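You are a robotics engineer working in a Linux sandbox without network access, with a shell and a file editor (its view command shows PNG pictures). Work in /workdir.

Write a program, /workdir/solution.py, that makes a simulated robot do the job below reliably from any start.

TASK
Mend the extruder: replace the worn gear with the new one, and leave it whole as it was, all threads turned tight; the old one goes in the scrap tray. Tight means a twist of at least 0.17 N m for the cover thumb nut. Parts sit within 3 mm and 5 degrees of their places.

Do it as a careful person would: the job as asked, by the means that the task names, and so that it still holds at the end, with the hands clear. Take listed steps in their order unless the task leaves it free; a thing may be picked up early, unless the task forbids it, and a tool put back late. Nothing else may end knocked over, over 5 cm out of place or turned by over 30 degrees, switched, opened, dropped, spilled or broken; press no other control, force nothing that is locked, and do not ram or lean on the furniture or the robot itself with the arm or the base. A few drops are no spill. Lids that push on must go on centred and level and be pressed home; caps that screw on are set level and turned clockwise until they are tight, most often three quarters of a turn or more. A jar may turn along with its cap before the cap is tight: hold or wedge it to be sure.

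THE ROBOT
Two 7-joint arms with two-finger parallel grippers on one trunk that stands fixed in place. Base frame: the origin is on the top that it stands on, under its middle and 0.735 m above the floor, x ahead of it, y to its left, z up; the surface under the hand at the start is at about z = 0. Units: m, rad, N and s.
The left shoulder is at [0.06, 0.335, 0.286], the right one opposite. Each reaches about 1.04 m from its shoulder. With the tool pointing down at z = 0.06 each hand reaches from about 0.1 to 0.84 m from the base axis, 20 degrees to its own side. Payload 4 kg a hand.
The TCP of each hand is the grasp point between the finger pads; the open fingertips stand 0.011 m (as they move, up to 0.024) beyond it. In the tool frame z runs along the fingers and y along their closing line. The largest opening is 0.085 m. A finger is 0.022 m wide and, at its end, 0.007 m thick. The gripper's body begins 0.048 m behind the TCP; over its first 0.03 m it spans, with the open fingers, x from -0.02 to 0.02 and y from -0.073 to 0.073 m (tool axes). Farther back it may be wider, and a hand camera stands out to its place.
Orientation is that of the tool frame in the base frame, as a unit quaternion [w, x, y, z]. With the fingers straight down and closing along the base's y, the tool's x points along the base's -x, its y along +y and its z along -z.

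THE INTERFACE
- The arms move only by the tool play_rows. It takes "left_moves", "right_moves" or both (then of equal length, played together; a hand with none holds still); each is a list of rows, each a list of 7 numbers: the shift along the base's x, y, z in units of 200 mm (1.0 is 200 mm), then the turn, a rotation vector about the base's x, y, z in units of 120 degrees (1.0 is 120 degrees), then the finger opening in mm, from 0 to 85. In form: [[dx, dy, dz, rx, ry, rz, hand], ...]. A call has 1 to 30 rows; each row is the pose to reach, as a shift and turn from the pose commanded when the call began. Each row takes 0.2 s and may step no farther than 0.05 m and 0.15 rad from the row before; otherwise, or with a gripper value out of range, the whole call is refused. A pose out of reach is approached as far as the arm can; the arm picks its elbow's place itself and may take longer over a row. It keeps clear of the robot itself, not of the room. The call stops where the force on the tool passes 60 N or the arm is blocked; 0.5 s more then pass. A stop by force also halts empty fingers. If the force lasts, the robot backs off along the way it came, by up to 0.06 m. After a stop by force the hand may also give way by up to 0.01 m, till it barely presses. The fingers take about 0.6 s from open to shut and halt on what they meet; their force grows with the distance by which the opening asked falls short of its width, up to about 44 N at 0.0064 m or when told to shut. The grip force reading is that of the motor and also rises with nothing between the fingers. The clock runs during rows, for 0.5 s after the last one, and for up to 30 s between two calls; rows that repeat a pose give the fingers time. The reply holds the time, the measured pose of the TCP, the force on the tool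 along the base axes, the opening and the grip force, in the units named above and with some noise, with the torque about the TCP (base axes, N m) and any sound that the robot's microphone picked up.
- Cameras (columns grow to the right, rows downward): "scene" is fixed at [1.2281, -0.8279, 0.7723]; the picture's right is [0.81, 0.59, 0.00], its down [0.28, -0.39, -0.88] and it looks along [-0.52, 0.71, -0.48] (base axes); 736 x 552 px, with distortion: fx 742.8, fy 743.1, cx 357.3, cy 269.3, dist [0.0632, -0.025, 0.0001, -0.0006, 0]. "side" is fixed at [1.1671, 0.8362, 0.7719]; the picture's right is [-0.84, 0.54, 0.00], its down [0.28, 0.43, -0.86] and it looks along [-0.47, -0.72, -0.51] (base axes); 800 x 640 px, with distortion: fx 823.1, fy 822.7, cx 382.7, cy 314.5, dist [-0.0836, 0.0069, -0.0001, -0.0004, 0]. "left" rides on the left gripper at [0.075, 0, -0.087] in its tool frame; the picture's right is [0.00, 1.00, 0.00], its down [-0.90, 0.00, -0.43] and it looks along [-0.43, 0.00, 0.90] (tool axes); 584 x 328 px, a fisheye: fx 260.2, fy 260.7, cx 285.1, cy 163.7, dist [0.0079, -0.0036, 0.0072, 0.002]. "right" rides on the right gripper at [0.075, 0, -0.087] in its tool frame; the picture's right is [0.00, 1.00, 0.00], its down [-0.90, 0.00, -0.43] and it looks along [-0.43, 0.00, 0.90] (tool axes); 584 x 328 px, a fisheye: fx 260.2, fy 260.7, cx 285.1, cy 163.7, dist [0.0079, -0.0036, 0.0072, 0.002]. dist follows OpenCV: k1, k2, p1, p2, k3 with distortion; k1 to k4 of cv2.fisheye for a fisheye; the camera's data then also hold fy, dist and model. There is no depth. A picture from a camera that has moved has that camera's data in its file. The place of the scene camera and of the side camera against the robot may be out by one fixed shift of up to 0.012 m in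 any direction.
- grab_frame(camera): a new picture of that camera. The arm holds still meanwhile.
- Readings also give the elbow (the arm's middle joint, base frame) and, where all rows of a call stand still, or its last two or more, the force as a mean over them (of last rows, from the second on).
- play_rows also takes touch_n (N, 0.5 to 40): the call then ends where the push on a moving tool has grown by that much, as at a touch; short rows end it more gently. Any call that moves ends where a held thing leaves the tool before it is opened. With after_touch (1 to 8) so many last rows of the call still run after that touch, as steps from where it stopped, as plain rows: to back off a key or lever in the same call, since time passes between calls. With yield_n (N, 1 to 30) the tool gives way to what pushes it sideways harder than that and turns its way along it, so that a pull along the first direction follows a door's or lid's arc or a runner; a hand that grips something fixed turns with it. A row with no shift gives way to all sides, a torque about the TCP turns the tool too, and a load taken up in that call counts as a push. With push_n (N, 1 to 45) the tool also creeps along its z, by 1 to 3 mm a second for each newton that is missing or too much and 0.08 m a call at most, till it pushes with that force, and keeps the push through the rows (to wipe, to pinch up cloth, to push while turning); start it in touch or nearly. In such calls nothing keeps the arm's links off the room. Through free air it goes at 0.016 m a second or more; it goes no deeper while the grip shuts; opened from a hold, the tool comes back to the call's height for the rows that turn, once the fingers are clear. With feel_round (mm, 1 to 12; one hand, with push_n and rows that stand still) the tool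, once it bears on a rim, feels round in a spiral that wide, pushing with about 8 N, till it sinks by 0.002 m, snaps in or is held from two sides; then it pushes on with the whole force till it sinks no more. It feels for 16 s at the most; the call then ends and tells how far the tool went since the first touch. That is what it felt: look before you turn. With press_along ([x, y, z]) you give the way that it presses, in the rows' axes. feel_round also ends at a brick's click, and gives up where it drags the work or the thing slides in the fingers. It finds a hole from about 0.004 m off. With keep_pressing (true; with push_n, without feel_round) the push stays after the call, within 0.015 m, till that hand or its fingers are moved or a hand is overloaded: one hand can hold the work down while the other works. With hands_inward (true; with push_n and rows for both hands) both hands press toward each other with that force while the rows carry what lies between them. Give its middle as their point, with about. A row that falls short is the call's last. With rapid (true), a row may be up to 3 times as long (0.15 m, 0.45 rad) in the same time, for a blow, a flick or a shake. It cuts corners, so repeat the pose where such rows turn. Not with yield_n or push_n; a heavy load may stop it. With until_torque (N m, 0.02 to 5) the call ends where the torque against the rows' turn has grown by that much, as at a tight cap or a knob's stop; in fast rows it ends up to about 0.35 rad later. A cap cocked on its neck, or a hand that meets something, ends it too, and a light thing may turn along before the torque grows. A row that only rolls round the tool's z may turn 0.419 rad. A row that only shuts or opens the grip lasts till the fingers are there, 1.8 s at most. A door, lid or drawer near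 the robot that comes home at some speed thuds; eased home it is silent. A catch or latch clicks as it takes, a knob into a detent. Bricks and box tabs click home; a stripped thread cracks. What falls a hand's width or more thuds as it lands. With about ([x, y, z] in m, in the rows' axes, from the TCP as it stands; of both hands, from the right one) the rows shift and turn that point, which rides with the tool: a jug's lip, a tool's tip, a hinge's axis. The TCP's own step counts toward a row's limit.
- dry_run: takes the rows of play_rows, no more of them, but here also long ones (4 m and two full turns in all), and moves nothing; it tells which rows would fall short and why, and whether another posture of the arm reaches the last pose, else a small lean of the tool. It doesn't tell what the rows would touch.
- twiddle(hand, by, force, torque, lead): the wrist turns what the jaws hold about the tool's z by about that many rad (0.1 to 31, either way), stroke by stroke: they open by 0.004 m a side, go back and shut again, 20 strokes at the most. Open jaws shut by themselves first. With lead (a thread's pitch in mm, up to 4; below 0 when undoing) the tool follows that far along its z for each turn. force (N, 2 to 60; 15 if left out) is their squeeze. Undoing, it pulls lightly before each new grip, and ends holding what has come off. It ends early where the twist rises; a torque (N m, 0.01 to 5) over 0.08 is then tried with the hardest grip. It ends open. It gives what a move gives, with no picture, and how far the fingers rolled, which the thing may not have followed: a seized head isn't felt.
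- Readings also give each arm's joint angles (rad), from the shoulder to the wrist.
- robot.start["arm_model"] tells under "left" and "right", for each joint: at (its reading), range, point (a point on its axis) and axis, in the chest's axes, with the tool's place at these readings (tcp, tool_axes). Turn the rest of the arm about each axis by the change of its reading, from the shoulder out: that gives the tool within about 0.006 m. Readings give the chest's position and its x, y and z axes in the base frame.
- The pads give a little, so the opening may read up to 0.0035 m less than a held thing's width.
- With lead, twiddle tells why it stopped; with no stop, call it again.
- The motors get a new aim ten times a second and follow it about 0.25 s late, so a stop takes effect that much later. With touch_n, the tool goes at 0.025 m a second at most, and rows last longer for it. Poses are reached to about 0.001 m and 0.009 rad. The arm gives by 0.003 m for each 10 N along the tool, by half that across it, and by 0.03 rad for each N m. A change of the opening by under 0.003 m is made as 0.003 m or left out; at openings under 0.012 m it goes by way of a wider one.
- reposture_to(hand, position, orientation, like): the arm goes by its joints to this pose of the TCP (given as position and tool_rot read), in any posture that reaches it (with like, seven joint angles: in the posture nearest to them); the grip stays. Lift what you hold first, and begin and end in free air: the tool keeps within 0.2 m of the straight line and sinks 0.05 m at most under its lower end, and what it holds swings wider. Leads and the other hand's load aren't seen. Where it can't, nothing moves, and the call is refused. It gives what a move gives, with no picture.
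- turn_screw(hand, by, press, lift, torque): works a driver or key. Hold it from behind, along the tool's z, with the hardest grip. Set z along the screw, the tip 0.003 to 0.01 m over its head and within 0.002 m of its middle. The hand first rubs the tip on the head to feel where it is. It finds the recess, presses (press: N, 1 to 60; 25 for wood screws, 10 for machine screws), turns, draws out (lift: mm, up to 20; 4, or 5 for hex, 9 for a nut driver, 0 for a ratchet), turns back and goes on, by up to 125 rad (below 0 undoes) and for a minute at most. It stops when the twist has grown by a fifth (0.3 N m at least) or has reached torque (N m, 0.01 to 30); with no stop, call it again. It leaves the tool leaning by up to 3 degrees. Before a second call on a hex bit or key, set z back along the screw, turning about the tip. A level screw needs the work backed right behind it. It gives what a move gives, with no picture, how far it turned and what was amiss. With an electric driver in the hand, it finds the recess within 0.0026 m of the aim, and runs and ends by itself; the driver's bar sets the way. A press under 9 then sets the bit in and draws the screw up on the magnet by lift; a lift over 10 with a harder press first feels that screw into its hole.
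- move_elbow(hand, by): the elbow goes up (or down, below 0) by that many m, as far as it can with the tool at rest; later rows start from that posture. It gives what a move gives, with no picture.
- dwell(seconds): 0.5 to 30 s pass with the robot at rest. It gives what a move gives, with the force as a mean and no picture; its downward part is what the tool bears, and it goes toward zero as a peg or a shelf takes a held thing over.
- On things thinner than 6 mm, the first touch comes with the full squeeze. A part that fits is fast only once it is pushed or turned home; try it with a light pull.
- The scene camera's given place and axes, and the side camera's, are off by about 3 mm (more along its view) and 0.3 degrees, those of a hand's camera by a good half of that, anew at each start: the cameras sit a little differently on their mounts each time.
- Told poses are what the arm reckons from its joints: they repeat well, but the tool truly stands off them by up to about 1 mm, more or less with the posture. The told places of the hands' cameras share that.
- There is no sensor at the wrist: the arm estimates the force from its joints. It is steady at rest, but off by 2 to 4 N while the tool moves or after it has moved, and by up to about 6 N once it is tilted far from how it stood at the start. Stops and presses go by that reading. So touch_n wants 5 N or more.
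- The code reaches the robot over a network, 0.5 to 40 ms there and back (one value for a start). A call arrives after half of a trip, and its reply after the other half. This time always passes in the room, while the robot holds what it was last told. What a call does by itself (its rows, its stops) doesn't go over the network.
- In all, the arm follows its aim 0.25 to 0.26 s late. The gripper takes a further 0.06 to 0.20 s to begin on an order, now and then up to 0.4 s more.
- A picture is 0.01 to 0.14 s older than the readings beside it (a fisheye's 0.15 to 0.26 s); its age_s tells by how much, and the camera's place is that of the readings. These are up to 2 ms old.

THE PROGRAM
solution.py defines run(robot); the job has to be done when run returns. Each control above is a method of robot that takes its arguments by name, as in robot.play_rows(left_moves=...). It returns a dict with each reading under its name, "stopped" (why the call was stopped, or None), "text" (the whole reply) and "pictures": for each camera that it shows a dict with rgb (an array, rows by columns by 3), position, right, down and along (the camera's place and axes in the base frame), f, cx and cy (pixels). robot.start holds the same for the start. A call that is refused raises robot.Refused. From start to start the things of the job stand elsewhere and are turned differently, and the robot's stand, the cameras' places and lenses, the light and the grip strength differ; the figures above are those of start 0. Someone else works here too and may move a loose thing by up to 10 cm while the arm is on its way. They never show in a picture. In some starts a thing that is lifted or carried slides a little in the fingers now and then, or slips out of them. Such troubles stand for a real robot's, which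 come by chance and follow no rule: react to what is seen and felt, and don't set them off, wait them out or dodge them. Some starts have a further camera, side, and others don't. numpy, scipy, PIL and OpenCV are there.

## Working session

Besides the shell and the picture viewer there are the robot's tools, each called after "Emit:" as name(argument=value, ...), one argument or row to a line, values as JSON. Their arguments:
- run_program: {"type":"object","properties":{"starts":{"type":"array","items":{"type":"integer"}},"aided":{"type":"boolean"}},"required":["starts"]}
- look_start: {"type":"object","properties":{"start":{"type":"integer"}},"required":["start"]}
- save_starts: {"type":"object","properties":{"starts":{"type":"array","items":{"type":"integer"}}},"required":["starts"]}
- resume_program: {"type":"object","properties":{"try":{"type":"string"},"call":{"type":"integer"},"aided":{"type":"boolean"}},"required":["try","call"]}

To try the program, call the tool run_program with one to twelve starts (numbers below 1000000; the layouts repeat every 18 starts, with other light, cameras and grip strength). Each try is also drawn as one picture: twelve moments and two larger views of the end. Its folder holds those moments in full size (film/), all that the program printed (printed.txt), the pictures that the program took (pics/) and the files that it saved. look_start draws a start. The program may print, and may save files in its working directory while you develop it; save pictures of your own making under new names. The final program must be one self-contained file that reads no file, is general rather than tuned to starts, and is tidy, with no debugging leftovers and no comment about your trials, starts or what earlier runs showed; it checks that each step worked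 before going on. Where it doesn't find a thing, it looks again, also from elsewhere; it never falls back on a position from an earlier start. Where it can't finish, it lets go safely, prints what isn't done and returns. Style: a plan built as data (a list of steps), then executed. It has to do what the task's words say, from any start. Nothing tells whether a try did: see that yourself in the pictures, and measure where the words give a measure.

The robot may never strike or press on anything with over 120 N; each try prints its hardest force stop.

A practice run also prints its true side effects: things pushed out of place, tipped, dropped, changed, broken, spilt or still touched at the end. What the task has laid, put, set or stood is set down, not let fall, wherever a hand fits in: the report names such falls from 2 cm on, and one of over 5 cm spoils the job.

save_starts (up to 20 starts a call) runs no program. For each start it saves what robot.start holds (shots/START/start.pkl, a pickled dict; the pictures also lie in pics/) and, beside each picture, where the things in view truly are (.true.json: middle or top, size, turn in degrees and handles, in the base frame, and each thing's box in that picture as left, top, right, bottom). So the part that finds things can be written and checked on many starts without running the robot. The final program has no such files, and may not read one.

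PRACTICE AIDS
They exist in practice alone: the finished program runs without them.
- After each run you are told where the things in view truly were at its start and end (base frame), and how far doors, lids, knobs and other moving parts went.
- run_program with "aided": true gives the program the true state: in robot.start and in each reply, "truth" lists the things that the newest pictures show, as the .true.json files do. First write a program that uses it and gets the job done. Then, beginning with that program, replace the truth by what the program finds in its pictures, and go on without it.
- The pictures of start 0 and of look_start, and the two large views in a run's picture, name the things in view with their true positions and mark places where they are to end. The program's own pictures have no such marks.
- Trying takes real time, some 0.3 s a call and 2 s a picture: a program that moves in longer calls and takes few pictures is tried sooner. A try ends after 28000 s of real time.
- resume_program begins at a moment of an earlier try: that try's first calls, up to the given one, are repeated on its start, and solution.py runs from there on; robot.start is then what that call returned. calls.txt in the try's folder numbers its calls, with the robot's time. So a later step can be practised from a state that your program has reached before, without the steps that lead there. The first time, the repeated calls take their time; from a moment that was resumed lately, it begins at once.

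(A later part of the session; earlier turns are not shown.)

```bash
cd /workdir; cat build.sh; wc -l src/*; cat src/a_head.py src/e_job.py
```

```text
#!/bin/bash
cd /workdir; cat src/a_head.py src/b_parts.py src/c_view.py src/d_arm.py src/e_job.py > solution.py
[ "$1" = dev ] && cat src/z_dev.py >> solution.py
python3 -m py_compile solution.py && wc -l solution.py
  122 src/a_head.py
  230 src/b_parts.py
  219 src/c_view.py
  221 src/d_arm.py
  659 src/e_job.py
   73 src/z_dev.py
 1524 total
"""Mend the extruder: strip it, scrap the worn gear, fit the new one and build it up again.

Every frame used here has z up. A part's frame lies in the middle of its underside. A hand's
frame lies at its TCP, with y along the closing line and the camera on its -x side. The
extruder's frame lies on the table under the gear shaft, with y along the cover and x along
the idler's handle.
"""
from dataclasses import dataclass, replace
from functools import cached_property
from itertools import islice

import cv2
import numpy as np
from scipy.ndimage import map_coordinates
from scipy.optimize import differential_evolution
from scipy.spatial.transform import Rotation

MM = 0.001
DEG = np.pi / 180
TURN = 2 * np.pi
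UP = np.array([0.0, 0.0, 1.0])


# ---------------------------------------------------------------- geometry

def turn(vector):
    return Rotation.from_rotvec(vector).as_matrix()


def wrap(angle, period=2 * np.pi):
    return (angle + period / 2) % period - period / 2


@dataclass
class Pose:
    p: np.ndarray
    R: np.ndarray

    def __matmul__(self, other):
        return Pose(self.place(other.p), self.R @ other.R)

    def place(self, points):
        return points @ self.R.T + self.p

    def inverse(self):
        return Pose(-self.R.T @ self.p, self.R.T)

    def raised(self, height):
        return Pose(self.p + height * UP, self.R)

    def at_height(self, z):
        return self.raised(z - self.p[2])

    def levelled(self):
        return upright(*self.p, self.yaw)

    def apart(self, other):
        """The level distance to another pose."""
        return np.hypot(*(self.p - other.p)[:2])

    @property
    def yaw(self):
        return np.arctan2(self.R[1, 0] - self.R[0, 1], self.R[0, 0] + self.R[1, 1])

    @property
    def tilt(self):
        return np.arccos(np.clip(self.R[2, 2], -1, 1))


def upright(x=0.0, y=0.0, z=0.0, yaw=0.0):
    return Pose(np.array([x, y, z], float), turn(yaw * UP))


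@dataclass
class Rim:
    """An upright wall of a part, as points with normals that lead out of the material."""
    points: np.ndarray
    normals: np.ndarray
    low: float
    high: float


def round_rim(radius, low, high, at=(0, 0), hole=False):
    """A circle, given in mm."""
    count = 4 * int(np.clip(radius, 6, 12))
    angles = (np.arange(count) + 0.5) * 2 * np.pi / count
    normals = np.c_[np.cos(angles), np.sin(angles)]
    return Rim((at + radius * normals) * MM, -normals if hole else normals, low * MM, high * MM)


def joined(first, second):
    return Rim(np.r_[first.points, second.points], np.r_[first.normals, second.normals],
               first.low, first.high)


def straight_rim(sides, low, high):
    """Sides (x0, y0, x1, y1) that have the material on their left, given in mm."""
    points, normals = [], []
    for side in np.array(sides, float):
        along = side[2:] - side[:2]
        length = np.hypot(*along)
        count = int(np.ceil(length / 3))
        points += [side[:2] + along * (i + 0.5) / count for i in range(count)]
        normals += [[along[1] / length, -along[0] / length]] * count
    return Rim(np.array(points) * MM, np.array(normals), low * MM, high * MM)


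def square_rim(x0, y0, x1, y1, low, high):
    """A rectangle, given in mm."""
    return straight_rim([(x0, y0, x1, y0), (x1, y0, x1, y1), (x1, y1, x0, y1), (x0, y1, x0, y0)],
                        low, high)


def box_rim(half_x, half_y, corner, low, high):
    """A rectangle with round corners, given in mm."""
    x, y = half_x - corner, half_y - corner
    sides = straight_rim([(half_x, -y, half_x, y), (x, half_y, -x, half_y),
                          (-half_x, y, -half_x, -y), (-x, -half_y, x, -half_y)], low, high)
    arcs = round_rim(corner, low, high)
    arcs.points += np.sign(arcs.normals) * [x * MM, y * MM]
    return joined(sides, arcs)



# ---------------------------------------------------------------- the job

HOVER = 45 * MM
CLOSE_HEIGHT = 0.152
TWISTS = (0, -90 * DEG, 180 * DEG)      # turns of the hand that put its camera on different sides
TIGHT = 0.25            # N m, with a margin over the 0.17 asked for
LOOSENING = 0.8         # N m, the most with which a nut is tried


class Job:
    def __init__(self, robot):
        self.start_pictures = robot.start["pictures"]
        readings = dict(robot.start)
        self.right, self.left = Arm(robot, "right", readings), Arm(robot, "left", readings)
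        self.arms = {"right": self.right, "left": self.left}
        self.things = job_things()
        self.frame = None       # the extruder's pose
        self.white = {}         # how each camera shows the grey board
        self.taken = []         # places on the board that turned out not to be free

    # -- the room on the board

    def set_frame(self, frame):
        self.frame = frame
        for thing in self.things.values():
            if thing.seated:
                thing.pose = frame @ thing.seat

    def off_board(self, pose):
        return box_distance(self.frame.inverse().place(pose.p), BOARD_HALF)

    def in_tray(self, pose, margin=0.0):
        tray = self.things["tray"].pose
        half = TRAY.outline.points.max(axis=0)
        return tray is not None and box_distance(tray.inverse().place(pose.p), half) < -margin

    def floor_under(self, pose):
        """The height at which a thing would stand here."""
        return BOARD_TOP * (self.off_board(pose) < 0) + TRAY_FLOOR * self.in_tray(pose)

    def loose_blocks(self, thing):
        return [block_of(other.kind, other.pose) for other in self.things.values()
                if other is not thing and other.pose and not other.seated and not other.lost]

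    def blocks(self, thing):
        """All that may be in this thing's way."""
        fixed = [Block(self.frame @ block.pose, block.half) for block in FIXTURES]
        return fixed + self.loose_blocks(thing)

    def free_place(self, arm, next_arm):
        """A near, clear place for what the arm holds, from which the next arm can take it."""
        thing, kind = arm.held, arm.held.kind
        blocks, rest = self.blocks(thing) + self.taken, self.frame @ COVER_REST
        outline = np.c_[kind.outline.points, np.zeros(len(kind.outline.points))][::2]
        if kind is COVER:
            for place in (rest, rest @ upright(0, -15 * MM)):
                if (clearance(place.raised(COVER.height).place(outline), blocks) > 8 * MM
                        and next_arm.stretch(place) < REACH):
                    return place
        blocks.append(block_of(COVER, rest))
        yaw = min((0, np.pi) if kind.period > np.pi else (0,),
                  key=lambda yaw: arm.strain(self.frame @ upright(yaw=yaw) @ arm.grip.inverse()))
        limit = BOARD_HALF - np.abs(kind.outline.points).max(axis=0) - 10 * MM
        places = [self.frame @ upright(x, y, BOARD_TOP, yaw)
                  for x in np.arange(-limit[0], limit[0], 0.01)
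                  for y in np.arange(-limit[1], limit[1], 0.01)]
        lean = 80 * MM if kind.swings else 0
        places = [place for place in places if not self.in_tray(place)
                  and max(arm.stretch(place), next_arm.stretch(place) + lean) < REACH - 10 * MM]
        grasp = kind.grasps[0]
        hands = [grasp.hand]
        if kind.swings:
            hands += self.easiest_swing(next_arm, kind, places[0])
        gripper = np.concatenate([hand.place(gripper_shape(grasp.opening)) for hand in hands])
        room, hand_room = (clearance(np.array([place.place(shape) for place in places]), blocks)
                           for shape in (outline, gripper))
        start = arm.aim.at_height(BOARD_TOP)
        ways = np.linspace([start.p] * len(places), [place.p for place in places], 12, axis=1)
        costs = ([place.apart(start) for place in places]
                 - 30 * (np.minimum(room, 30 * MM) + np.minimum(hand_room, 15 * MM))
                 - 2 * np.minimum(clearance(ways, self.loose_blocks(thing)), 40 * MM))
        return places[np.argmin(costs)]

    def hand_poses(self, arm, kind, pose, *grips):
        """The poses of the hand that go with the part at this pose, the easiest first."""
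        return sorted((pose @ turned @ grip.inverse() for grip in grips for turned in kind.turns),
                      key=arm.strain)

    def easiest_swing(self, arm, kind, pose):
        """The hand's two poses, in the frame of a fallen part, that turn it best at this pose."""
        swings = [[turned @ hand for hand in swing]
                  for swing in kind.swings for turned in kind.turns]
        return min(swings, key=lambda swing: arm.strain(pose @ swing[0]))

    def roomiest(self, arm, thing, hands, opening):
        """The first of these poses that leaves the gripper room, and how much room that is."""
        hands = [hand for hand in hands if abs(arm.wrist_for(hand)) < 2.4] or hands
        shape = gripper_shape(opening)
        room = clearance(np.array([hand.place(shape) for hand in hands]), self.blocks(thing))
        best = np.argmax(np.minimum(room, 12 * MM))
        return hands[best], room[best]

    def best_grasp(self, arm, thing):
        """The grasp and the hand's pose for a loose thing: the fitting one, if there is room."""
        options, grasps = [], thing.kind.grasps
        for grasp in (*grasps, grasps[0].leaning(25 * DEG), grasps[0].leaning(-25 * DEG)):
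            grips = [(grasp.hand @ upright(yaw=yaw)).inverse() for yaw in (0, np.pi)]
            hands = self.hand_poses(arm, thing.kind, thing.pose.levelled(), *grips)
            options.append((grasp, *self.roomiest(arm, thing, hands, grasp.opening)))
        return max(options, key=lambda option: min(option[2], 3 * MM))

    # -- looking

    def view_of(self, camera, picture):
        if self.frame and camera not in self.white:
            grid = np.mgrid[-1:1:15j, -1:1:30j].reshape(2, -1).T * (BOARD_HALF - 10 * MM)
            grey = View(picture).grey_of(self.frame.place(np.c_[grid, [BOARD_TOP] * len(grid)]))
            if grey is not None:
                self.white[camera] = grey
        arm = self.arms.get(camera)
        return View(picture, self.white.get(camera, np.median(picture["rgb"])),
                    arm.pose.R @ arm.camera_shift if arm else 0.0)

    def look(self, camera):
        picture = self.right.call("grab_frame", camera=camera)["pictures"][camera]
        return self.view_of(camera, picture)

    def fixed_views(self):
        for arm in self.arms.values():
            arm.stand_by()
        yield from (self.look(camera) for camera in self.start_pictures if camera not in self.arms)

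    def look_down_on(self, arm, place, height, twist=0.0):
        """A picture from a hand that is as nearly over the place as it reaches."""
        hand = upright(*place.p[:2], height, arm.easy_yaw + twist) @ upright(20 * MM)
        hand = arm.within(REACH - 15 * MM, hand)
        wrist = arm.wrist_for(hand)
        self.clear_way_for(arm)
        arm.travel(hand @ upright(yaw=np.clip(wrist, -2.2, 2.2) - wrist))
        return self.look(arm.side)

    def may_lie(self, thing, pose, view, far):
        """Whether a likeness that the view shows here, far from where expected or not, counts."""
        colour, points = thing.kind.colour, pose.p[None]
        if self.off_board(pose) > (0 if colour is BROWN else 0.04):     # the table is brown too
            return False
        if colour is DARK and not view.shows_plainly(pose):
            return False
        if colour is DARK and far:      # nothing dark may stand in the line of sight either
            points = np.r_[points, np.linspace(pose.raised(thing.kind.height).p, view.position, 60)]
        return thing.kind is TRAY or clearance(points, self.blocks(thing)) > 4 * MM

    def likely_places(self, view, thing, centre, reach):
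        rough = view.candidates(thing.postures[0], centre, reach)
        return list(islice((pose for pose in rough
                            if self.may_lie(thing, pose, view, max(reach) > 0.03)), 4))

    def spot(self, view, thing, centre, reach):
        """Notes the pose of an upright thing if the view shows it within reach of centre."""
        kind = thing.kind
        seen = view.clearest(kind, self.likely_places(view, thing, centre, reach))
        if seen is None:
            return False
        if kind is COVER:
            seen = view.fit(COVER, seen, [6 * MM, 6 * MM, 11 * MM, 7 * DEG, 0, 2 * DEG], seen.R)
        elif kind is not TRAY:
            seen = seen.at_height(self.floor_under(seen))
        thing.pose, thing.lost = seen, False
        return True

    def examine(self, thing, rough):
        """Notes how a part that may have fallen over lies, if views from three sides show it."""
        arm, rough = self.arm_for(rough), rough.at_height(self.floor_under(rough))
        views = [self.look_down_on(arm, rough, TRAVEL_HEIGHT, twist) for twist in TWISTS]
        if thing.postures[0] is IDLER:      # either end may be the handle
            starts, swivel = [rough, rough @ upright(19 * MM, yaw=np.pi)], 20 * DEG
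        else:
            starts, swivel = [rough], np.pi
        score, kind, pose = max((fit_posture(views, kind, start, swivel * (kind.period > 0))
                                 for kind in thing.postures for start in starts),
                                key=lambda fit: fit[0])
        if score < 0.57 or not self.may_lie(thing, pose, views[0], far=False):
            return False
        thing.kind, thing.pose, thing.lost = kind, pose, False
        return True

    def search(self, thing):
        """Looks for a loose thing from one viewpoint after another."""
        def views():
            if thing.kind in (NEW_GEAR, TRAY):
                yield from self.fixed_views()
            near = [thing.pose] if thing.pose else []
            corners = [self.frame @ upright(x, y) for y in (-0.15, 0.15) for x in (-0.07, 0.07)]
            for places in (near, corners):
                for twist in TWISTS:
                    for place in places:
                        yield self.look_down_on(self.arm_for(place), place, 0.2, twist)

        thing.lost, examined = True, []
        board = self.frame.raised(BOARD_TOP), BOARD_HALF + 0.03
        for view in views():
            if thing.pose is None or not thing.postures[0].falls:
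                if self.spot(view, thing, *board):
                    return
                continue
            for place in self.likely_places(view, thing, *board)[:2]:
                if all(place.apart(other) > 10 * MM for other in examined):
                    examined.append(place)
                    if self.examine(thing, place):
                        return
< truncated lines 347-441 >
...lear_way_for(arm)
        arm.travel(swing[0].raised(HOVER), grasp.opening)
        if arm.feel_down(swing[0], 0, 7) > 4 * MM or not arm.close_on(grasp):
            raise Setback(f"the fingers did not get hold of the fallen {thing.name}")
        for hand in swing:
            arm.glide(hand.raised(30 * MM))
        arm.feel_down(swing[1], 3 * MM, 7)
        arm.set_jaws(grasp.opening)
        arm.glide(swing[1].raised(HOVER))
        self.follow(thing)

    def take_seated(self, thing):
        arm, kind, grasp = self.right, thing.kind, thing.kind.grasps[0]
        self.clear_way_for(arm)
        hand = self.hand_poses(arm, kind, thing.pose, grasp.hand.inverse())[0]
        arm.travel(hand.raised(30 * MM), grasp.opening)
        arm.feel_down(hand, 0, 8, gently_from=0)
        if kind is NUT:
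            self.unscrew(thing, hand)
        else:
            self.close_on_seated(thing)
            arm.relax()
        arm.held, arm.grasp, arm.grip = thing, grasp, grasp.hand.inverse()
        free_height = hand.p[2] + kind.lead_in + 5 * MM
        for _ in range(3):
            if not arm.move(arm.aim.at_height(free_height), 4 * MM, touch_n=20):
                thing.seated = False
                return arm.rise()
            arm.relax()
        arm.held = None
        raise Setback(f"the {thing.name} sticks in its seat")

    def close_on_seated(self, thing):
        """If the fingers miss the part and the body has not crept, it has to be looked for."""
        arm, grasp, believed = self.right, thing.kind.grasps[0], thing.pose
        if not arm.close_on(grasp):
            arm.set_jaws(grasp.opening)
            arm.rise()
            self.check_body()
            if thing.pose.apart(believed) < 4 * MM:
                thing.seated, thing.lost, thing.pose = False, True, believed.at_height(BOARD_TOP)
            raise Setback(f"the fingers did not find the {thing.name} in its seat")

    def take(self, thing, arm):
        """Gets the thing into this hand, upright and held for fitting, by way of the board."""
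        for _ in range(6):
            if thing.seated:
                self.take_seated(thing)
            elif not (self.left.held or self.right.held):
                self.take_loose(thing, arm)
            holder = self.left if self.left.held else self.right
            if holder is arm and arm.grasp is thing.postures[0].grasps[0] and not thing.kind.swings:
                return
            self.set_down(holder, self.free_place(holder, arm))
            if thing.kind.swings:
                self.turn_over(arm, thing)
        raise Setback(f"the {arm.side} hand does not get a proper hold of the {thing.name}")

    def set_down(self, arm, place):
        thing = arm.held
        self.clear_way_for(arm)
        hands = self.hand_poses(arm, thing.kind, place, arm.grip)
        hand = self.roomiest(arm, thing, hands, arm.grasp.opening)[0]
        hand = hand if arm.grasp.leans else hand.levelled()
        arm.travel(hand.raised(40 * MM))
        if arm.feel_down(hand, 12 * MM, 6) > 12 * MM:
            self.taken.append(block_of(thing.kind, place.raised(25 * MM)))
            raise Setback(f"something is in the way of the {thing.name}")
        thing.pose = (arm.pose @ arm.grip).at_height(place.p[2])
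        arm.let_go()
        arm.glide(hand.raised(HOVER))
        self.follow(thing, self.look(arm.side))

    def park(self, arm):
        self.set_down(arm, self.free_place(arm, arm))

    def line_up(self, thing, change):
        """Holds the part just over its seat, by what the camera shows of it in the fingers."""
        arm, kind, seat = self.right, thing.kind, self.frame @ thing.seat

        def seated_hand():
            if kind.period or kind.teeth:
                return self.hand_poses(arm, kind, seat, arm.grip)[0]
            hand = upright(yaw=arm.easy_yaw - 90 * DEG * (kind is NUT))
            return Pose(seat.p - hand.place(arm.grip.p), hand.R)

        self.clear_way_for(arm)
        arm.travel(seated_hand().levelled().at_height(TRAVEL_HEIGHT))
        self.check_grip(arm)
        hand = seated_hand() @ change
        arm.glide(hand.raised(kind.lead_in + 4 * MM))
        return hand

    def insert(self, thing, goes_in):
        """Tries the part in its seat, a little differently each time, and lets go once it is in."""
        arm, kind = self.right, thing.postures[0]
        self.take(thing, arm)
        half_tooth = np.pi / kind.teeth if kind.teeth else 0
        for change in (upright(), upright(yaw=half_tooth), upright(2.5 * MM), upright(-2.5 * MM)):
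            hand = self.line_up(thing, change)
            if goes_in(hand):
                thing.seated, thing.pose = True, self.frame @ thing.seat
                return arm.let_go()
            arm.move(arm.aim.at_height(hand.p[2] + kind.lead_in + 4 * MM), 4 * MM)
        self.park(arm)
        self.check_body()
        raise Setback(f"the {thing.name} did not go into its seat")

    # -- the thumb nuts

    def unscrew(self, nut, hand):
        """Turns the nut back, a turn at a time, till it is off its thread and in the fingers."""
        for _ in range(12):
            rise, ending = self.right.twiddle(-TURN, LOOSENING, hand.p[2] + nut.risen)
            nut.risen = min(nut.risen + rise, STUD_TIP)
            if "come off" in ending or "shut on nothing" in ending:
                return self.close_on_seated(nut)
        raise Setback(f"the {nut.name} does not come undone")

    def catch_thread(self, hand):
        """Sets the nut on its stud and gives it a short turn. Tells whether the thread holds it."""
        arm, believed = self.right, self.right.grip
        arm.feel_down(hand.raised(STUD_TIP), 5 * MM, 6)
        arm.relax()
        arm.move(arm.aim.at_height(arm.pose.p[2] - 2 * MM), MM)
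        slid = arm.pose.p[2] - hand.p[2] - STUD_TIP
        if abs(slid) > 1.2 * MM:
            arm.grip = believed.raised(-np.clip(slid, -3.5 * MM, 3.5 * MM))
        self.check_grip(arm)
        if arm.grip.apart(believed) > 1.5 * MM:     # off its stud, it must not be turned
            return False
        axis = upright(*believed.p)
        arm.move(arm.aim @ axis @ upright(yaw=-60 * DEG) @ axis.inverse())
        return not arm.tug()

    def screw_down(self, nut, hand):
        """Turns the nut on till a new grip with the full twist no longer moves it."""
        arm = self.right
        for _ in range(12):
            arm.roll(1.0 - arm.wrist)
            rise, ending = arm.twiddle(TURN, TIGHT, hand.p[2] + max(nut.risen, 0) + MM)
            nut.risen += rise
            if "torque asked" in ending and -rise < PITCH / 15:
                return
            if "shut on nothing" in ending:
                self.close_on_seated(nut)
        raise Setback(f"the {nut.name} does not come tight")

    # -- the steps of the plan

    def spread_arms(self):
        for arm in self.arms.values():
            arm.unwind()

    def find_extruder(self):
        arm = self.right

        def views():
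            yield from self.fixed_views()
            for y in (-0.25, -0.05, 0.1):
                yield self.look_down_on(arm, upright(0.53, y), 0.3)

        height = self.things["cover"].seat.p[2]
        for view in views():
            rough = view.find(COVER, upright(0.55, 0, height), (0.25, 0.4))
            if rough:
                close = self.look_down_on(arm, rough, TRAVEL_HEIGHT)
                cover = close.find(COVER, rough, (0.03, 0.03))
                if cover:
                    return self.measure_extruder(cover)
        raise Setback("the extruder is nowhere to be seen")

    def measure_extruder(self, cover):
        """Views from several turns of the wrist give both its pose and the camera's true place."""
        arm = self.right
        arm.camera_shift = np.zeros(3)
        arm.glide(upright(*cover.p[:2], CLOSE_HEIGHT, arm.easy_yaw))
        views, hands, covers = [], [], []
        for quarter in (0, -1, -2):
            arm.roll(wrap(arm.easy_yaw + quarter * np.pi / 2 - arm.aim.yaw))
            arm.glide(arm.aim)
            views.append(self.look("right"))
            hands.append(arm.pose)
            covers.append(views[-1].fit(COVER, cover, [8 * MM, 8 * MM, 8 * MM, 0, 0, 3 * DEG]))
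            if views[-1].match(COVER, covers[-1]) < 0.3:
                raise Setback("the extruder's cover is not seen clearly")
        system = np.concatenate([np.c_[np.eye(2), -hand.R[:2, :2]] for hand in hands])
        seen = np.array([pose.p for pose in covers])
        shift = np.linalg.lstsq(system, seen[:, :2].ravel(), rcond=None)[0][2:]
        arm.camera_shift = np.r_[shift, cover.p[2] - seen[:, 2].mean()]
        centre = covers[0].p + hands[0].R @ arm.camera_shift
        frames = [upright(*centre[:2], 0, covers[0].yaw + yaw) for yaw in (0, np.pi)]
        handle = self.things["idler"].seat.place(np.array([[0.039, 0, IDLER.height]]))
        self.set_frame(max(frames, key=lambda frame: sum(
            view.sample(view.cues(RED)[0], frame.place(handle))[0] for view in views)))
        for camera, picture in self.start_pictures.items():
            self.view_of(camera, picture)

    def check_cover(self):
        """The cover lies flat only if all under it is home. It also shows if the body has crept."""
        cover = self.things["cover"].pose
        self.right.travel(upright(*cover.p[:2], CLOSE_HEIGHT, self.right.easy_yaw), WIDEST)
        view = self.look("right")
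        seen = view.find(COVER, cover, (0.03, 0.03))
        lifted = seen and view.fit(COVER, seen, [5 * MM, 5 * MM, 8 * MM, 0, 0, 2 * DEG])
        if seen is None or abs(lifted.p[2] - cover.p[2]) > 3.5 * MM:
            raise Setback("the cover does not lie in its place")
        self.set_frame(seen.at_height(0))
        return view

    def check_body(self):
        """Measures anew where the body stands: by the cover, or by the tops of its posts."""
        if self.things["cover"].seated:
            return self.check_cover()
        tops = self.frame @ self.things["cover"].seat
        view = self.look_down_on(self.right, tops, TRAVEL_HEIGHT)
        seen = view.fit(POST_TOPS, tops, [8 * MM, 8 * MM, 0, 0, 0, 5 * DEG])
        if view.match(POST_TOPS, seen, share=0.5) > 0.5:
            self.set_frame(seen.at_height(0))

    def inspect(self):
        view = self.check_cover()
        for thing in self.things.values():
            if thing.kind is NUT and view.match(NUT, thing.pose, share=0.5) < 0.3:
                raise Setback(f"the {thing.name} is not seen in its seat")

    def remove(self, thing):
        if thing.seated or self.right.held:
            self.take(thing, self.right)
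            self.park(self.right)
        else:
            self.search(thing)

    def scrap(self, gear):
        tray = self.things["tray"]
        for _ in range(6):
            arm = self.arm_for(tray.pose)
            self.take(gear, arm)
            if self.follow(tray, self.look_down_on(arm, tray.pose, 0.19)):
                break
        else:
            raise Setback("the tray does not keep still")
        self.set_down(arm, tray.pose.raised(TRAY_FLOOR))
        self.follow(tray, self.look_down_on(arm, tray.pose, 0.19))
        if not self.in_tray(gear.pose, 15 * MM):
            raise Setback("the worn gear is not in the tray")

    def install(self, thing):
        arm, kind = self.right, thing.postures[0]
        self.insert(thing, lambda hand: arm.feel_down(hand, 5 * MM, 8, kind.lead_in) < 4 * MM)
        arm.move(arm.aim.raised(35 * MM), 10 * MM)
        if kind is COVER:
            self.check_cover()
        elif self.missing_from_seat(thing):
            raise Setback(f"the {thing.name} is not seen in its seat")

    def start_thread(self, nut):
        self.insert(nut, self.catch_thread)

    def tighten(self, nut):
        arm, grasp = self.right, NUT.grasps[0]
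        if arm.held or not nut.seated:
            self.start_thread(nut)
        hand = upright(*(nut.pose @ grasp.hand).p, arm.aim.yaw)
        if arm.aim.apart(hand) > 8 * MM or arm.aim.p[2] > hand.p[2] + 15 * MM:
            arm.travel(hand.raised(30 * MM), grasp.opening)
            arm.feel_down(hand.raised(STUD_TIP), 0, 8, gently_from=0)
        self.screw_down(nut, hand)
        arm.rise()
        if nut.risen > 2 * MM:
            nut.risen = 0.0
            self.take(nut, arm)
            raise Setback(f"the {nut.name} went tight before it was down")

    # -- between the steps

    def recover(self):
        """Frees and lifts the hands. A part that slipped over its seat may have dropped into it."""
        for arm in self.arms.values():
            if arm.held is None and arm.jaws == 0:
                arm.set_jaws(np.clip(arm.opening + 12 * MM, 30 * MM, WIDEST))
            if arm.cramped:
                arm.unwind()
            arm.rise()
        for thing in self.things.values():
            if thing.lost and thing.pose and thing.seat and thing.pose.p[2] > 0.06:
                seat = self.frame @ thing.seat
                if thing.pose.apart(seat) < 10 * MM and not self.missing_from_seat(thing):
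                    thing.seated, thing.lost, thing.pose = True, False, seat

    def withdraw(self):
        for arm in self.arms.values():
            if arm.held:
                self.park(arm)
        for arm in self.arms.values():
            arm.stand_by()


PLAN = [
    (Job.spread_arms, None),
    (Job.find_extruder, None),
    (Job.search, "new gear"),
    (Job.search, "tray"),
    (Job.remove, "first nut"),
    (Job.check_cover, None),
    (Job.remove, "second nut"),
    (Job.check_cover, None),
    (Job.remove, "cover"),
    (Job.remove, "bearing"),
    (Job.remove, "idler"),
    (Job.scrap, "worn gear"),
    (Job.install, "new gear"),
    (Job.install, "idler"),
    (Job.install, "bearing"),
    (Job.install, "cover"),
    (Job.start_thread, "first nut"),
    (Job.tighten, "first nut"),
    (Job.check_cover, None),
    (Job.start_thread, "second nut"),
    (Job.tighten, "second nut"),
    (Job.inspect, None),
]
TRIES = 7


def describe(step):
    action, name = step
    return f"{action.__name__.replace('_', ' ')} {name or ''}".strip()


def carry_out(job, step, troubles):
    action, name = step
    for attempt in range(TRIES):
        try:
            if attempt:
                job.recover()
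            action(job, *[job.things[name]] if name else [])
            return True
        except troubles as trouble:
            print(f"{describe(step)}: {trouble}")
    return False


def run(robot):
    job = Job(robot)
    troubles = (Setback, robot.Refused)
    left_to_do = list(PLAN)
    while left_to_do and carry_out(job, left_to_do[0], troubles):
        left_to_do.pop(0)
    carry_out(job, (Job.recover, None), troubles)
    carry_out(job, (Job.withdraw, None), troubles)
    print("Not done: " + ", ".join(map(describe, left_to_do)) if left_to_do else
          "The extruder is whole again with its new gear, and the worn gear is in the tray.")
```

```bash
cd /workdir; cat src/b_parts.py src/c_view.py
```

```text
# ---------------------------------------------------------------- the things of the job

WIDEST = 85 * MM
FINGER_HALF_WIDTH = 11 * MM


def finger_length(opening):
    """How far the fingertips stand below the TCP."""
    return 23.4 * MM - 12.4 * MM * ((opening - 12 * MM) / (73 * MM)) ** 2


@dataclass(eq=False)
class Grasp:
    """A way to hold a part: the hand's pose in the part's frame and the width between the pads."""
    hand: Pose
    width: float

    @property
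    def opening(self):
        return min(self.width + 14 * MM, WIDEST)

    @property
    def leans(self):
        return self.hand.tilt > DEG

    def leaning(self, angle):
        """This hold with the hand tilted about its closing line, the fingertips no lower."""
        corner = upright(np.sign(angle) * FINGER_HALF_WIDTH, 0, -finger_length(self.width))
        pivot = upright(corner.p[0] / 2, 0, corner.p[2]) @ Pose(np.zeros(3), turn([0, angle, 0]))
        return Grasp(self.hand @ pivot @ corner.inverse(), self.width)


def grasp_at(x, y, z, width, yaw=-90):
    """A grasp, given in mm and degrees."""
    return Grasp(upright(x * MM, y * MM, z * MM, yaw * DEG), width * MM)


@dataclass(frozen=True)
class Colour:
    hue: float
    saturation: tuple = (0.3, 1.0)


DARK, RED, TEAL = Colour(None), Colour(2 * DEG), Colour(182 * DEG)
YELLOW, BROWN = Colour(43 * DEG, (0.5, 1.0)), Colour(26 * DEG, (0.15, 0.5))
BRASS = Colour(43 * DEG)


@dataclass
class Piece:
    """A convex piece of a part. Without a colour it only hides what lies behind it."""
    points: np.ndarray
    colour: Colour = None


def drum(radius, low, high, y=0):
    """Points on the edges of a cylinder, given in mm."""
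    return np.array([(radius * np.cos(angle), y + radius * np.sin(angle), z)
                     for angle in np.arange(0, 360, 15) * DEG for z in (low, high)]) * MM


def brick(xs, ys, zs):
    """The corners of a box, given in mm."""
    return np.array([(x, y, z) for x in xs for y in ys for z in zs]) * MM


@dataclass(eq=False)
class Kind:
    """What a thing looks like and how it is held."""
    outline: Rim
    details: list               # the rims by which its pose is measured
    height: float
    colour: Colour
    period: float = 0.0         # the turn after which it looks the same, 0 if round
    teeth: int = 0
    least_match: float = 0.5    # from which on it counts as seen
    grasps: tuple = ()          # the one for fitting it, then others for getting it out of a corner
    lead_in: float = 0.0        # how far it slides down its shaft, pins or studs
    falls: tuple = ()           # the tilts about its x axis at which it rests if it falls over
    pieces: tuple = ()          # its shape for telling those apart, the widest piece first
    swings: tuple = ()          # once fallen: the hand's poses before and after a quarter turn

    @property
    def colours(self):
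        return list({piece.colour for piece in self.pieces if piece.colour} | {self.colour})

    @property
    def turns(self):
        """The turns about its axis that make no difference."""
        step = 2 * np.pi / self.teeth if self.teeth else self.period or 15 * DEG
        return [upright(yaw=yaw) for yaw in np.arange(0, 2 * np.pi - 1e-6, step)]


def fallen(kind, tilt):
    """The kind of thing that a part is while it lies tilted back about its x axis."""
    shapes = [piece.points @ turn([-tilt, 0, 0]).T for piece in kind.pieces]
    low, high = np.concatenate(shapes).min(axis=0), np.concatenate(shapes).max(axis=0)
    middle = (shapes[0].min(axis=0) + shapes[0].max(axis=0)) / 2
    origin = np.array([0, middle[1], low[2]])
    low, high, width = low - origin, high - origin, high[0] - low[0]
    pivot = upright((low[0] + high[0]) / 2, 0, middle[2] - origin[2])
    quarter = Pose(np.zeros(3), turn([90 * DEG, 0, 0]))
    swings = []
    for yaw, lean in ((-90 * DEG, 35 * DEG), (90 * DEG, 55 * DEG)):     # less on the camera's side
        # The fingertips' corners clear the board at first, and all but touch it at the end.
        tips = np.array([0, FINGER_HALF_WIDTH * np.cos(lean) + low[1] - 2 * MM,
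                         FINGER_HALF_WIDTH * np.sin(lean) - pivot.p[2] + MM])
        hand = Pose(tips, turn([-lean, 0, 0])) @ upright(z=finger_length(width), yaw=yaw)
        swings.append((pivot @ hand, pivot.at_height(-low[1]) @ quarter @ hand))
    grasp = Grasp(pivot @ upright(z=finger_length(width) - 4 * MM, yaw=-90 * DEG), width)
    return Kind(square_rim(*low[:2] / MM, *high[:2] / MM, 0, high[2] / MM), [], high[2],
                kind.colour, kind.period if tilt == np.pi else 2 * np.pi,
                grasps=(grasp, *kind.grasps[1:]), swings=swings,
                pieces=[replace(piece, points=shape - origin)
                        for piece, shape in zip(kind.pieces, shapes)])


def gear_kind(colour):
    hub = [round_rim(7.7, 25, 25), round_rim(4.46, 25, 25, hole=True)]
    return Kind(round_rim(19, 0, 8), hub, 25 * MM, colour, teeth=20,
                grasps=(grasp_at(0, 0, 34.5, 16),), lead_in=37 * MM, falls=(128 * DEG, np.pi),
                pieces=(Piece(drum(21.2, 0, 8), colour), Piece(drum(8, 8, 25), colour)))


NEW_GEAR, WORN_GEAR = gear_kind(YELLOW), gear_kind(BROWN)
NUT = Kind(round_rim(12.2, 0, 14), [round_rim(11.9, 0.5, 14), round_rim(3, 14, 14)], 14 * MM, DARK,
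           least_match=0.75, grasps=(grasp_at(0, 0, 25.5, 24.6),), lead_in=7 * MM,
           falls=(np.pi / 2, np.pi),
           pieces=(Piece(drum(12.3, 4, 14), DARK), Piece(drum(8.5, 0, 4), BRASS)))
BEARING = Kind(round_rim(13, 0, 9), [round_rim(12.5, 9, 9), round_rim(6.2, 9, 9, hole=True)],
               9 * MM, DARK, least_match=0.4, grasps=(grasp_at(0, 0, 24.5, 28),), lead_in=13 * MM)
COVER_RIMS = [box_rim(24, 62, 11, 0, 6), round_rim(14.4, 0, 6, hole=True),
              round_rim(7.9, 0, 6, (0, -30.9), hole=True),
              round_rim(7.9, 0, 6, (0, 30.9), hole=True)]
COVER = Kind(COVER_RIMS[0], COVER_RIMS, 6 * MM, TEAL, period=np.pi, lead_in=14 * MM,
             grasps=(grasp_at(0, 0, 16.5, 48), grasp_at(0, 38, 16.5, 48),
                     grasp_at(16.6, 0, 24, 14.7)))
IDLER_RIMS = [straight_rim([(-27, -6, -6, -6), (6, -6, 26, -6), (27, -4, 46, -4), (46, -3, 46, 3),
                            (46, 4, 27, 4), (26, 6, -27, 6), (-27, 5, -27, -5)], 0, 11),
              round_rim(3, 11, 11, (-21, 0), hole=True), round_rim(3, 11, 11, (21, 0), hole=True)]
IDLER = Kind(IDLER_RIMS[0], IDLER_RIMS, 11 * MM, RED, period=2 * np.pi, lead_in=15 * MM,
             grasps=(grasp_at(9.5, 0, 16.5, 73), grasp_at(20, 0, 26, 12, yaw=0),
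                     grasp_at(-20, 0, 26, 12, yaw=0)),
             falls=(np.pi / 2, np.pi),
             pieces=(Piece(brick((-27, 27), (-6, 6), (0, 11)), RED),
                     Piece(brick((27, 46), (-4, 4), (0, 11)), RED),
                     Piece(brick((-4, 4), (-10, -6), (0, 1)), RED),
                     Piece(brick((-4, 4), (-10, -6), (10, 11)), RED),
                     Piece(drum(6, 1, 10, y=-12))))
POST_RIMS = joined(round_rim(6.8, 0, 0, (0, -52)), round_rim(6.8, 0, 0, (0, 52)))
POST_TOPS = Kind(POST_RIMS, [POST_RIMS], 0.0, BRASS, period=np.pi)      # the cover lies on them
TRAY_RIM = box_rim(50, 42.5, 6, 0, 24)
TRAY = Kind(TRAY_RIM, [TRAY_RIM], 24 * MM, RED, period=np.pi)
TRAY_FLOOR = 4 * MM
PITCH = 1 * MM
STUD_TIP = 5.7 * MM     # how far above its seat a nut rests before the thread takes it


@dataclass(eq=False)
class Thing:
    """A thing of the job, and what is known of it."""
    name: str
    kind: Kind
    seat: Pose = None           # its place in the extruder's frame
    seated: bool = False
    pose: Pose = None           # where it was last seen or left, in the base frame
    lost: bool = False          # it has to be looked for, near that pose first
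    risen: float = 0.0          # of a nut: how far it has been turned up its stud

    def __post_init__(self):
        self.postures = [self.kind] + [fallen(self.kind, tilt) for tilt in self.kind.falls]


def job_things():
    return {thing.name: thing for thing in [
        Thing("first nut", NUT, upright(0, -0.052, 0.101), seated=True),
        Thing("second nut", NUT, upright(0, 0.052, 0.101), seated=True),
        Thing("cover", COVER, upright(0, 0, 0.095), seated=True),
        Thing("bearing", BEARING, upright(0, 0, 0.094), seated=True),
        Thing("idler", IDLER, upright(0, 0.0263, 0.080), seated=True),
        Thing("worn gear", WORN_GEAR, upright(0, 0, 0.069), seated=True),
        Thing("new gear", NEW_GEAR, upright(0, 0, 0.069)),
        Thing("tray", TRAY)]}


def box_distance(points, half):
    """The level distance of points from a centred box, below 0 inside it."""
    outside = np.abs(points[..., :2]) - half
    return np.linalg.norm(np.maximum(outside, 0), axis=-1) + np.minimum(outside.max(axis=-1), 0)


@dataclass
class Block:
    """The room that something takes up: an upright box with its pose in the middle of its top."""
    pose: Pose
    half: tuple
    corner: float = 0.0
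    hollow: bool = False

    def distance(self, points):
        local = self.pose.inverse().place(points)
        gap = box_distance(local, np.subtract(self.half, self.corner)) - self.corner
        if self.hollow:
            gap = np.maximum(gap, -gap - 3 * MM)
        return np.where(local[..., 2] < 4 * MM, gap, 1.0)


def block_of(kind, pose):
    low, high = kind.outline.points.min(axis=0), kind.outline.points.max(axis=0)
    return Block(pose.levelled() @ upright(*(low + high) / 2, kind.height), (high - low) / 2,
                 0 if kind.period else high[0], kind is TRAY)


def clearance(points, blocks):
    """For each row of points, the least level distance to the blocks that are as high."""
    return np.min([np.ones(points.shape[:-1])] + [block.distance(points) for block in blocks],
                  axis=(0, -1))


# The service board and what is fixed to it, in the extruder's frame: the extruder's foot, its
# body and the idler's handle, the two rails of the cover's rest and a peg.
BOARD_TOP = 0.011
BOARD_HALF = np.array([0.15, 0.30])
FIXTURES = [Block(upright(0, 0, 0.020), (0.042, 0.072)),
            Block(upright(0, 0, 0.110), (0.028, 0.066)),
            Block(upright(0.037, 0.026, 0.091), (0.010, 0.004)),
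            Block(upright(-0.108, -0.117, 0.020), (0.014, 0.004)),
            Block(upright(-0.108, -0.199, 0.020), (0.014, 0.004)),
            Block(upright(-0.031, -0.124, 0.040), (0.007, 0.007))]
COVER_REST = upright(-0.108, -0.158, 0.020)

# ---------------------------------------------------------------- seeing

def ramp(value, zero, one):
    return np.clip((value - zero) / (one - zero), 0, 1)


class View:
    """One picture, and the finding of known things in it."""

    def __init__(self, picture, white=1.0, shift=0.0):
        self.data = picture
        self.rgb = picture["rgb"].astype(np.float32) / np.float32(white)
        self.position = np.array(picture["position"]) + shift
        self.axes = np.stack([picture["right"], picture["down"], picture["along"]], axis=1)
        self.known_cues = {}

    def pixels(self, points):
        x, y, z = np.moveaxis((points - self.position) @ self.axes, -1, 0)
        k = self.data["dist"]
        if self.data["model"] == "fisheye":
            radius = np.hypot(x, y) + 1e-9
            angle = np.arctan2(radius, z)
            scale = angle * np.polyval([k[3], k[2], k[1], k[0], 1], angle ** 2) / radius
            u, v = x * scale, y * scale
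        else:
            x, y = x / z, y / z
            r2 = x * x + y * y
            scale = np.polyval([k[4], k[1], k[0], 1], np.minimum(r2, 1))
            u = x * scale + 2 * k[2] * x * y + k[3] * (r2 + 2 * x * x)
            v = y * scale + 2 * k[3] * x * y + k[2] * (r2 + 2 * y * y)
        return self.data["f"] * u + self.data["cx"], self.data["fy"] * v + self.data["cy"]

    def sample(self, image, points):
        u, v = self.pixels(points)
        return map_coordinates(image, [v, u], order=1, cval=0.0)

    def grey_of(self, points):
        """The colour in which this camera shows the grey surface at these points."""
        colours = np.stack([self.sample(self.rgb[..., i], points) for i in range(3)], axis=1)
        top = colours.max(axis=1)
        plain = (top > 0) & (top - colours.min(axis=1) < 0.25 * top)
        colours, top = colours[plain], top[plain]
        return np.median(colours[top >= np.median(top)], axis=0) if len(top) > 10 else None

    def cues(self, colour):
        """Two images: how like the colour each pixel is, and a linear one for exact edges."""
        if colour not in self.known_cues:
            self.known_cues[colour] = self.dark_cues() if colour is DARK else self.hue_cues(colour)
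        return self.known_cues[colour]

    def dark_cues(self):
        """Unlike a shadow, a dark part is less blue than the board round it."""
        red, _, blue = np.moveaxis(cv2.GaussianBlur(np.log(self.rgb + 0.02), (0, 0), 1.2), -1, 0)
        warmth, bright = red - blue, self.rgb.max(axis=-1)
        cue = warmth - 0.04 * blue
        board = np.float32((np.abs(warmth) < 0.07) & (bright > 0.15))
        usual = cv2.blur(cue * board, (81, 81)) / (cv2.blur(board, (81, 81)) + 0.05)
        grey = ramp(warmth, 0.3, 0.2) * ramp(bright, 1.25, 0.9) * ramp(bright, 0.06, 0.12)
        return 1.5 * ramp(cue - usual, 0.02, 0.11) * grey, np.clip(1 - bright, -0.2, 1)

    def hue_cues(self, colour):
        red, green, blue = np.moveaxis(self.rgb, -1, 0)
        bright = self.rgb.max(axis=-1)
        chroma = (red - (green + blue) / 2 + 0.866j * (green - blue)) * np.exp(-1j * colour.hue)
        saturation = np.abs(chroma) / (bright + 0.05 * bright.mean())
        low, high = colour.saturation
        not_too_vivid = ramp(saturation, high + 0.1, high)
        like = ramp(np.abs(np.angle(chroma)), 20 * DEG, 12 * DEG)
        like *= ramp(saturation, 0.7 * low, 1.2 * low) * not_too_vivid
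        return like, np.maximum(chroma.real - 0.6 * np.abs(chroma.imag), 0) * not_too_vivid

    @cached_property
    def slopes(self):
        """How steeply each colour changes down and across the picture."""
        return np.stack(np.gradient(cv2.GaussianBlur(np.log(self.rgb + 0.05), (0, 0), 0.7),
                                    axis=(0, 1)))

    def wall_seen(self, rim, pose):
        """How wide the wall looks at each point of a rim; below 0 where it faces away."""
        eye = pose.inverse().place(self.position)
        return ((eye[:2] - rim.points) * rim.normals).sum(axis=1) / eye[2] * (rim.high - rim.low)

    def outline_pairs(self, kind, pose):
        """Points just inside the thing's outline, and their partners just outside it."""
        rim = kind.outline
        gap = (5 if kind.teeth else 2.5) * MM
        blur = 4 * np.linalg.norm(pose.p - self.position) / self.data["f"]
        outer_z = np.where(self.wall_seen(rim, pose) > 0, rim.low, rim.high)
        return (np.c_[rim.points - gap * rim.normals, np.full(len(outer_z), rim.high)],
                np.c_[rim.points + max(gap, blur) * rim.normals, outer_z])

    def edge_pairs(self, kind, pose):
        """Close pairs of points that straddle each visible edge of the thing."""
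        inner, outer = [], []
        for rim in kind.details:
            wall = self.wall_seen(rim, pose)
            wide = wall > 3 * MM
            for z, seen in ((rim.high, wide | (wall < 0.3 * MM)), (rim.low, wide)):
                points, normals = rim.points[seen], rim.normals[seen]
                for gap in (0.4 * MM, 1.0 * MM):
                    inner.append(np.c_[points - gap * normals, np.full(len(points), z)])
                    outer.append(np.c_[points + gap * normals, np.full(len(points), z)])
        return np.concatenate(inner), np.concatenate(outer)

    def match(self, kind, pose, share=0.7):
        """How well the thing's outline stands out at this pose, over that share of its length."""
        like = self.cues(kind.colour)[0]
        inner, outer = (self.sample(like, pose.place(p)) for p in self.outline_pairs(kind, pose))
        return np.quantile(inner - outer, 1 - share)

    def fit(self, kind, guess, leeway, axes=np.eye(3)):
        """The best pose within leeway (x, y, z, then turns about them) of the guess."""
        image = self.cues(kind.colour)[1]
        pairs = np.stack(self.edge_pairs(kind, guess)) @ guess.R.T
        free = np.flatnonzero(leeway)

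        def spread(values):
            change = np.zeros((values.shape[1], 6))
            change[:, free] = values.T * np.array(leeway)[free]
            return guess.p + change[:, :3] @ axes.T, turn(change[:, 3:] @ axes.T)

        def cost(values):
            places, turns = spread(values)
            points = pairs[:, None] @ turns.transpose(0, 2, 1) + places[:, None]
            inner, outer = self.sample(image, points)
            contrast = np.maximum(inner - outer, 0).mean(axis=1)
            return -contrast * (1 - 0.02 * (values ** 2).sum(axis=0))

        best = differential_evolution(cost, [(-1, 1)] * len(free), popsize=12, maxiter=80,
                                      tol=5e-4, recombination=0.9, seed=0, polish=False,
                                      x0=np.zeros(len(free)), vectorized=True,
                                      updating="deferred")
        places, turns = spread(best.x[:, None])
        pose = Pose(places[0], turns[0] @ guess.R)
        return pose @ upright(yaw=self.tooth_angle(kind, pose)) if kind.teeth else pose

    def tooth_angle(self, kind, pose):
        """The turn from the x axis of a gear's pose to its nearest tooth."""
        angles = np.arange(360) * DEG
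        ring = np.c_[np.cos(angles), np.sin(angles), np.zeros(360)] * 19.5 * MM + 2.5 * MM * UP
        like = self.sample(self.cues(kind.colour)[1], pose.place(ring))
        return np.angle(like @ np.exp(1j * kind.teeth * angles)) / kind.teeth

    def candidates(self, kind, centre, reach):
        """Rough poses of the thing, upright at the height of centre and within reach of it."""
        cell = 2 * MM
        rim, like = kind.outline, np.max([self.cues(colour)[0] for colour in kind.colours], axis=0)
        size = int(np.hypot(*rim.points.T).max() / cell) + 6
        half = (np.array(reach) / cell).astype(int) + size
        grid = np.moveaxis(np.mgrid[-half[0]:half[0] + 1, -half[1]:half[1] + 1], 0, -1) * cell
        planes = [np.dstack([grid, np.full(grid.shape[:2], z)]) for z in (rim.low, rim.high)]
        planes = planes[1:] if kind is BEARING else planes
        plan = np.min([self.sample(like, centre.place(plane)) for plane in planes], axis=0)
        yaws = np.arange(-0.5 * kind.period, 0.5 * kind.period, 7.5 * DEG) if kind.period else [0]
        scores = []
        for yaw in yaws:
            kernel = np.zeros((2 * size + 1, 2 * size + 1), np.float32)
            for gap in (-4 * MM, -2.5 * MM, 3 * MM, 5 * MM):
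                points = (rim.points + gap * rim.normals) @ turn(yaw * UP)[:2, :2].T
                cells = np.round(points / cell).astype(int) + size
                np.add.at(kernel, tuple(cells.T), -np.sign(gap) / (2 * len(points)))
            scores.append(cv2.filter2D(plan, -1, kernel)[size:-size, size:-size])
        score, which = np.max(scores, axis=0), np.argmax(scores, axis=0)
        peaks = np.argwhere(score >= np.maximum(cv2.dilate(score, np.ones((11, 11))), 0.25))
        peaks = peaks[np.argsort(-score[tuple(peaks.T)])]
        return [centre @ upright(*grid[i + size, j + size], 0, yaws[which[i, j]]) for i, j in peaks]

    def find(self, kind, centre, reach):
        return self.clearest(kind, self.candidates(kind, centre, reach)[:4])

    def clearest(self, kind, rough_poses):
        """The exact pose, near one of these, at which the thing is seen most clearly, or None."""
        leeway = [5 * MM, 5 * MM, 0, 0, 0, 6 * DEG if kind.period else 0]
        poses = [self.fit(kind, pose, leeway) for pose in rough_poses]
        return max((pose for pose in poses if self.match(kind, pose) > kind.least_match),
                   key=lambda pose: self.match(kind, pose) + self.match(kind, pose, share=0.9),
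                   default=None)

    def agreement(self, kind, pose):
        """How well the part, drawn at this pose, stands out: in its colours and by sharp edges."""
        eye = pose.inverse().place(self.position)
        colours, drawn = kind.colours, np.zeros(self.rgb.shape[:2], np.uint8)
        for piece in sorted(kind.pieces, key=lambda p: -np.linalg.norm(p.points.mean(0) - eye)):
            corners = np.int32(16 * np.stack(self.pixels(pose.place(piece.points)), axis=1))
            label = colours.index(piece.colour) + 1 if piece.colour else 0
            cv2.fillConvexPoly(drawn, cv2.convexHull(corners), label, shift=4)
        reach = 2 * int(np.ceil(3 * MM * self.data["f"] / np.linalg.norm(eye))) + 1
        x, y, width, height = cv2.boundingRect(drawn)
        box = np.s_[max(y - reach, 0):y + height + reach, max(x - reach, 0):x + width + reach]
        drawn = drawn[box]
        border = (cv2.dilate(drawn, np.ones((reach, reach))) > 0) & (drawn == 0)
        likes = np.minimum([0 * drawn] + [self.cues(colour)[0][box] for colour in colours], 1)
        if not border.any():
            return 0.0
        inside, spill = np.choose(drawn, likes)[drawn > 0].mean(), likes.max(axis=0)[border].mean()
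        normals = np.stack(np.gradient(np.float32(drawn > 0)))
        edge = normals.any(axis=0)
        normals = normals[:, edge] / np.hypot(*normals[:, edge])
        slopes = (self.slopes[(slice(None), *box)][:, edge] * normals[..., None]).sum(axis=0)
        sharp = ramp(np.abs(slopes).max(axis=-1), 0.02, 0.08).mean()
        return (inside - spill + sharp) / 2

    def shows_plainly(self, pose):
        """Whether a hand camera shows this place above the dark fingers and off the dark margin."""
        (u, v), data = self.pixels(pose.p), self.data
        return v < data["cy"] + 0.04 * data["fy"] and abs(u - data["cx"]) < 0.85 * data["f"]


def fit_posture(views, kind, rough, swivel):
    """How well the part agrees with all views in this posture near a rough pose, and where."""
    def pose_of(values):
        return rough @ upright(values[0], values[1], 0, values[2])

    best = differential_evolution(
        lambda values: -np.mean([view.agreement(kind, pose_of(values)) for view in views]),
        [(-15 * MM, 15 * MM), (-15 * MM, 15 * MM), (-swivel, swivel)],
        popsize=15, maxiter=40, tol=2e-3, recombination=0.9, seed=0, polish=False)
    return -best.fun, kind, pose_of(best.x)
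```

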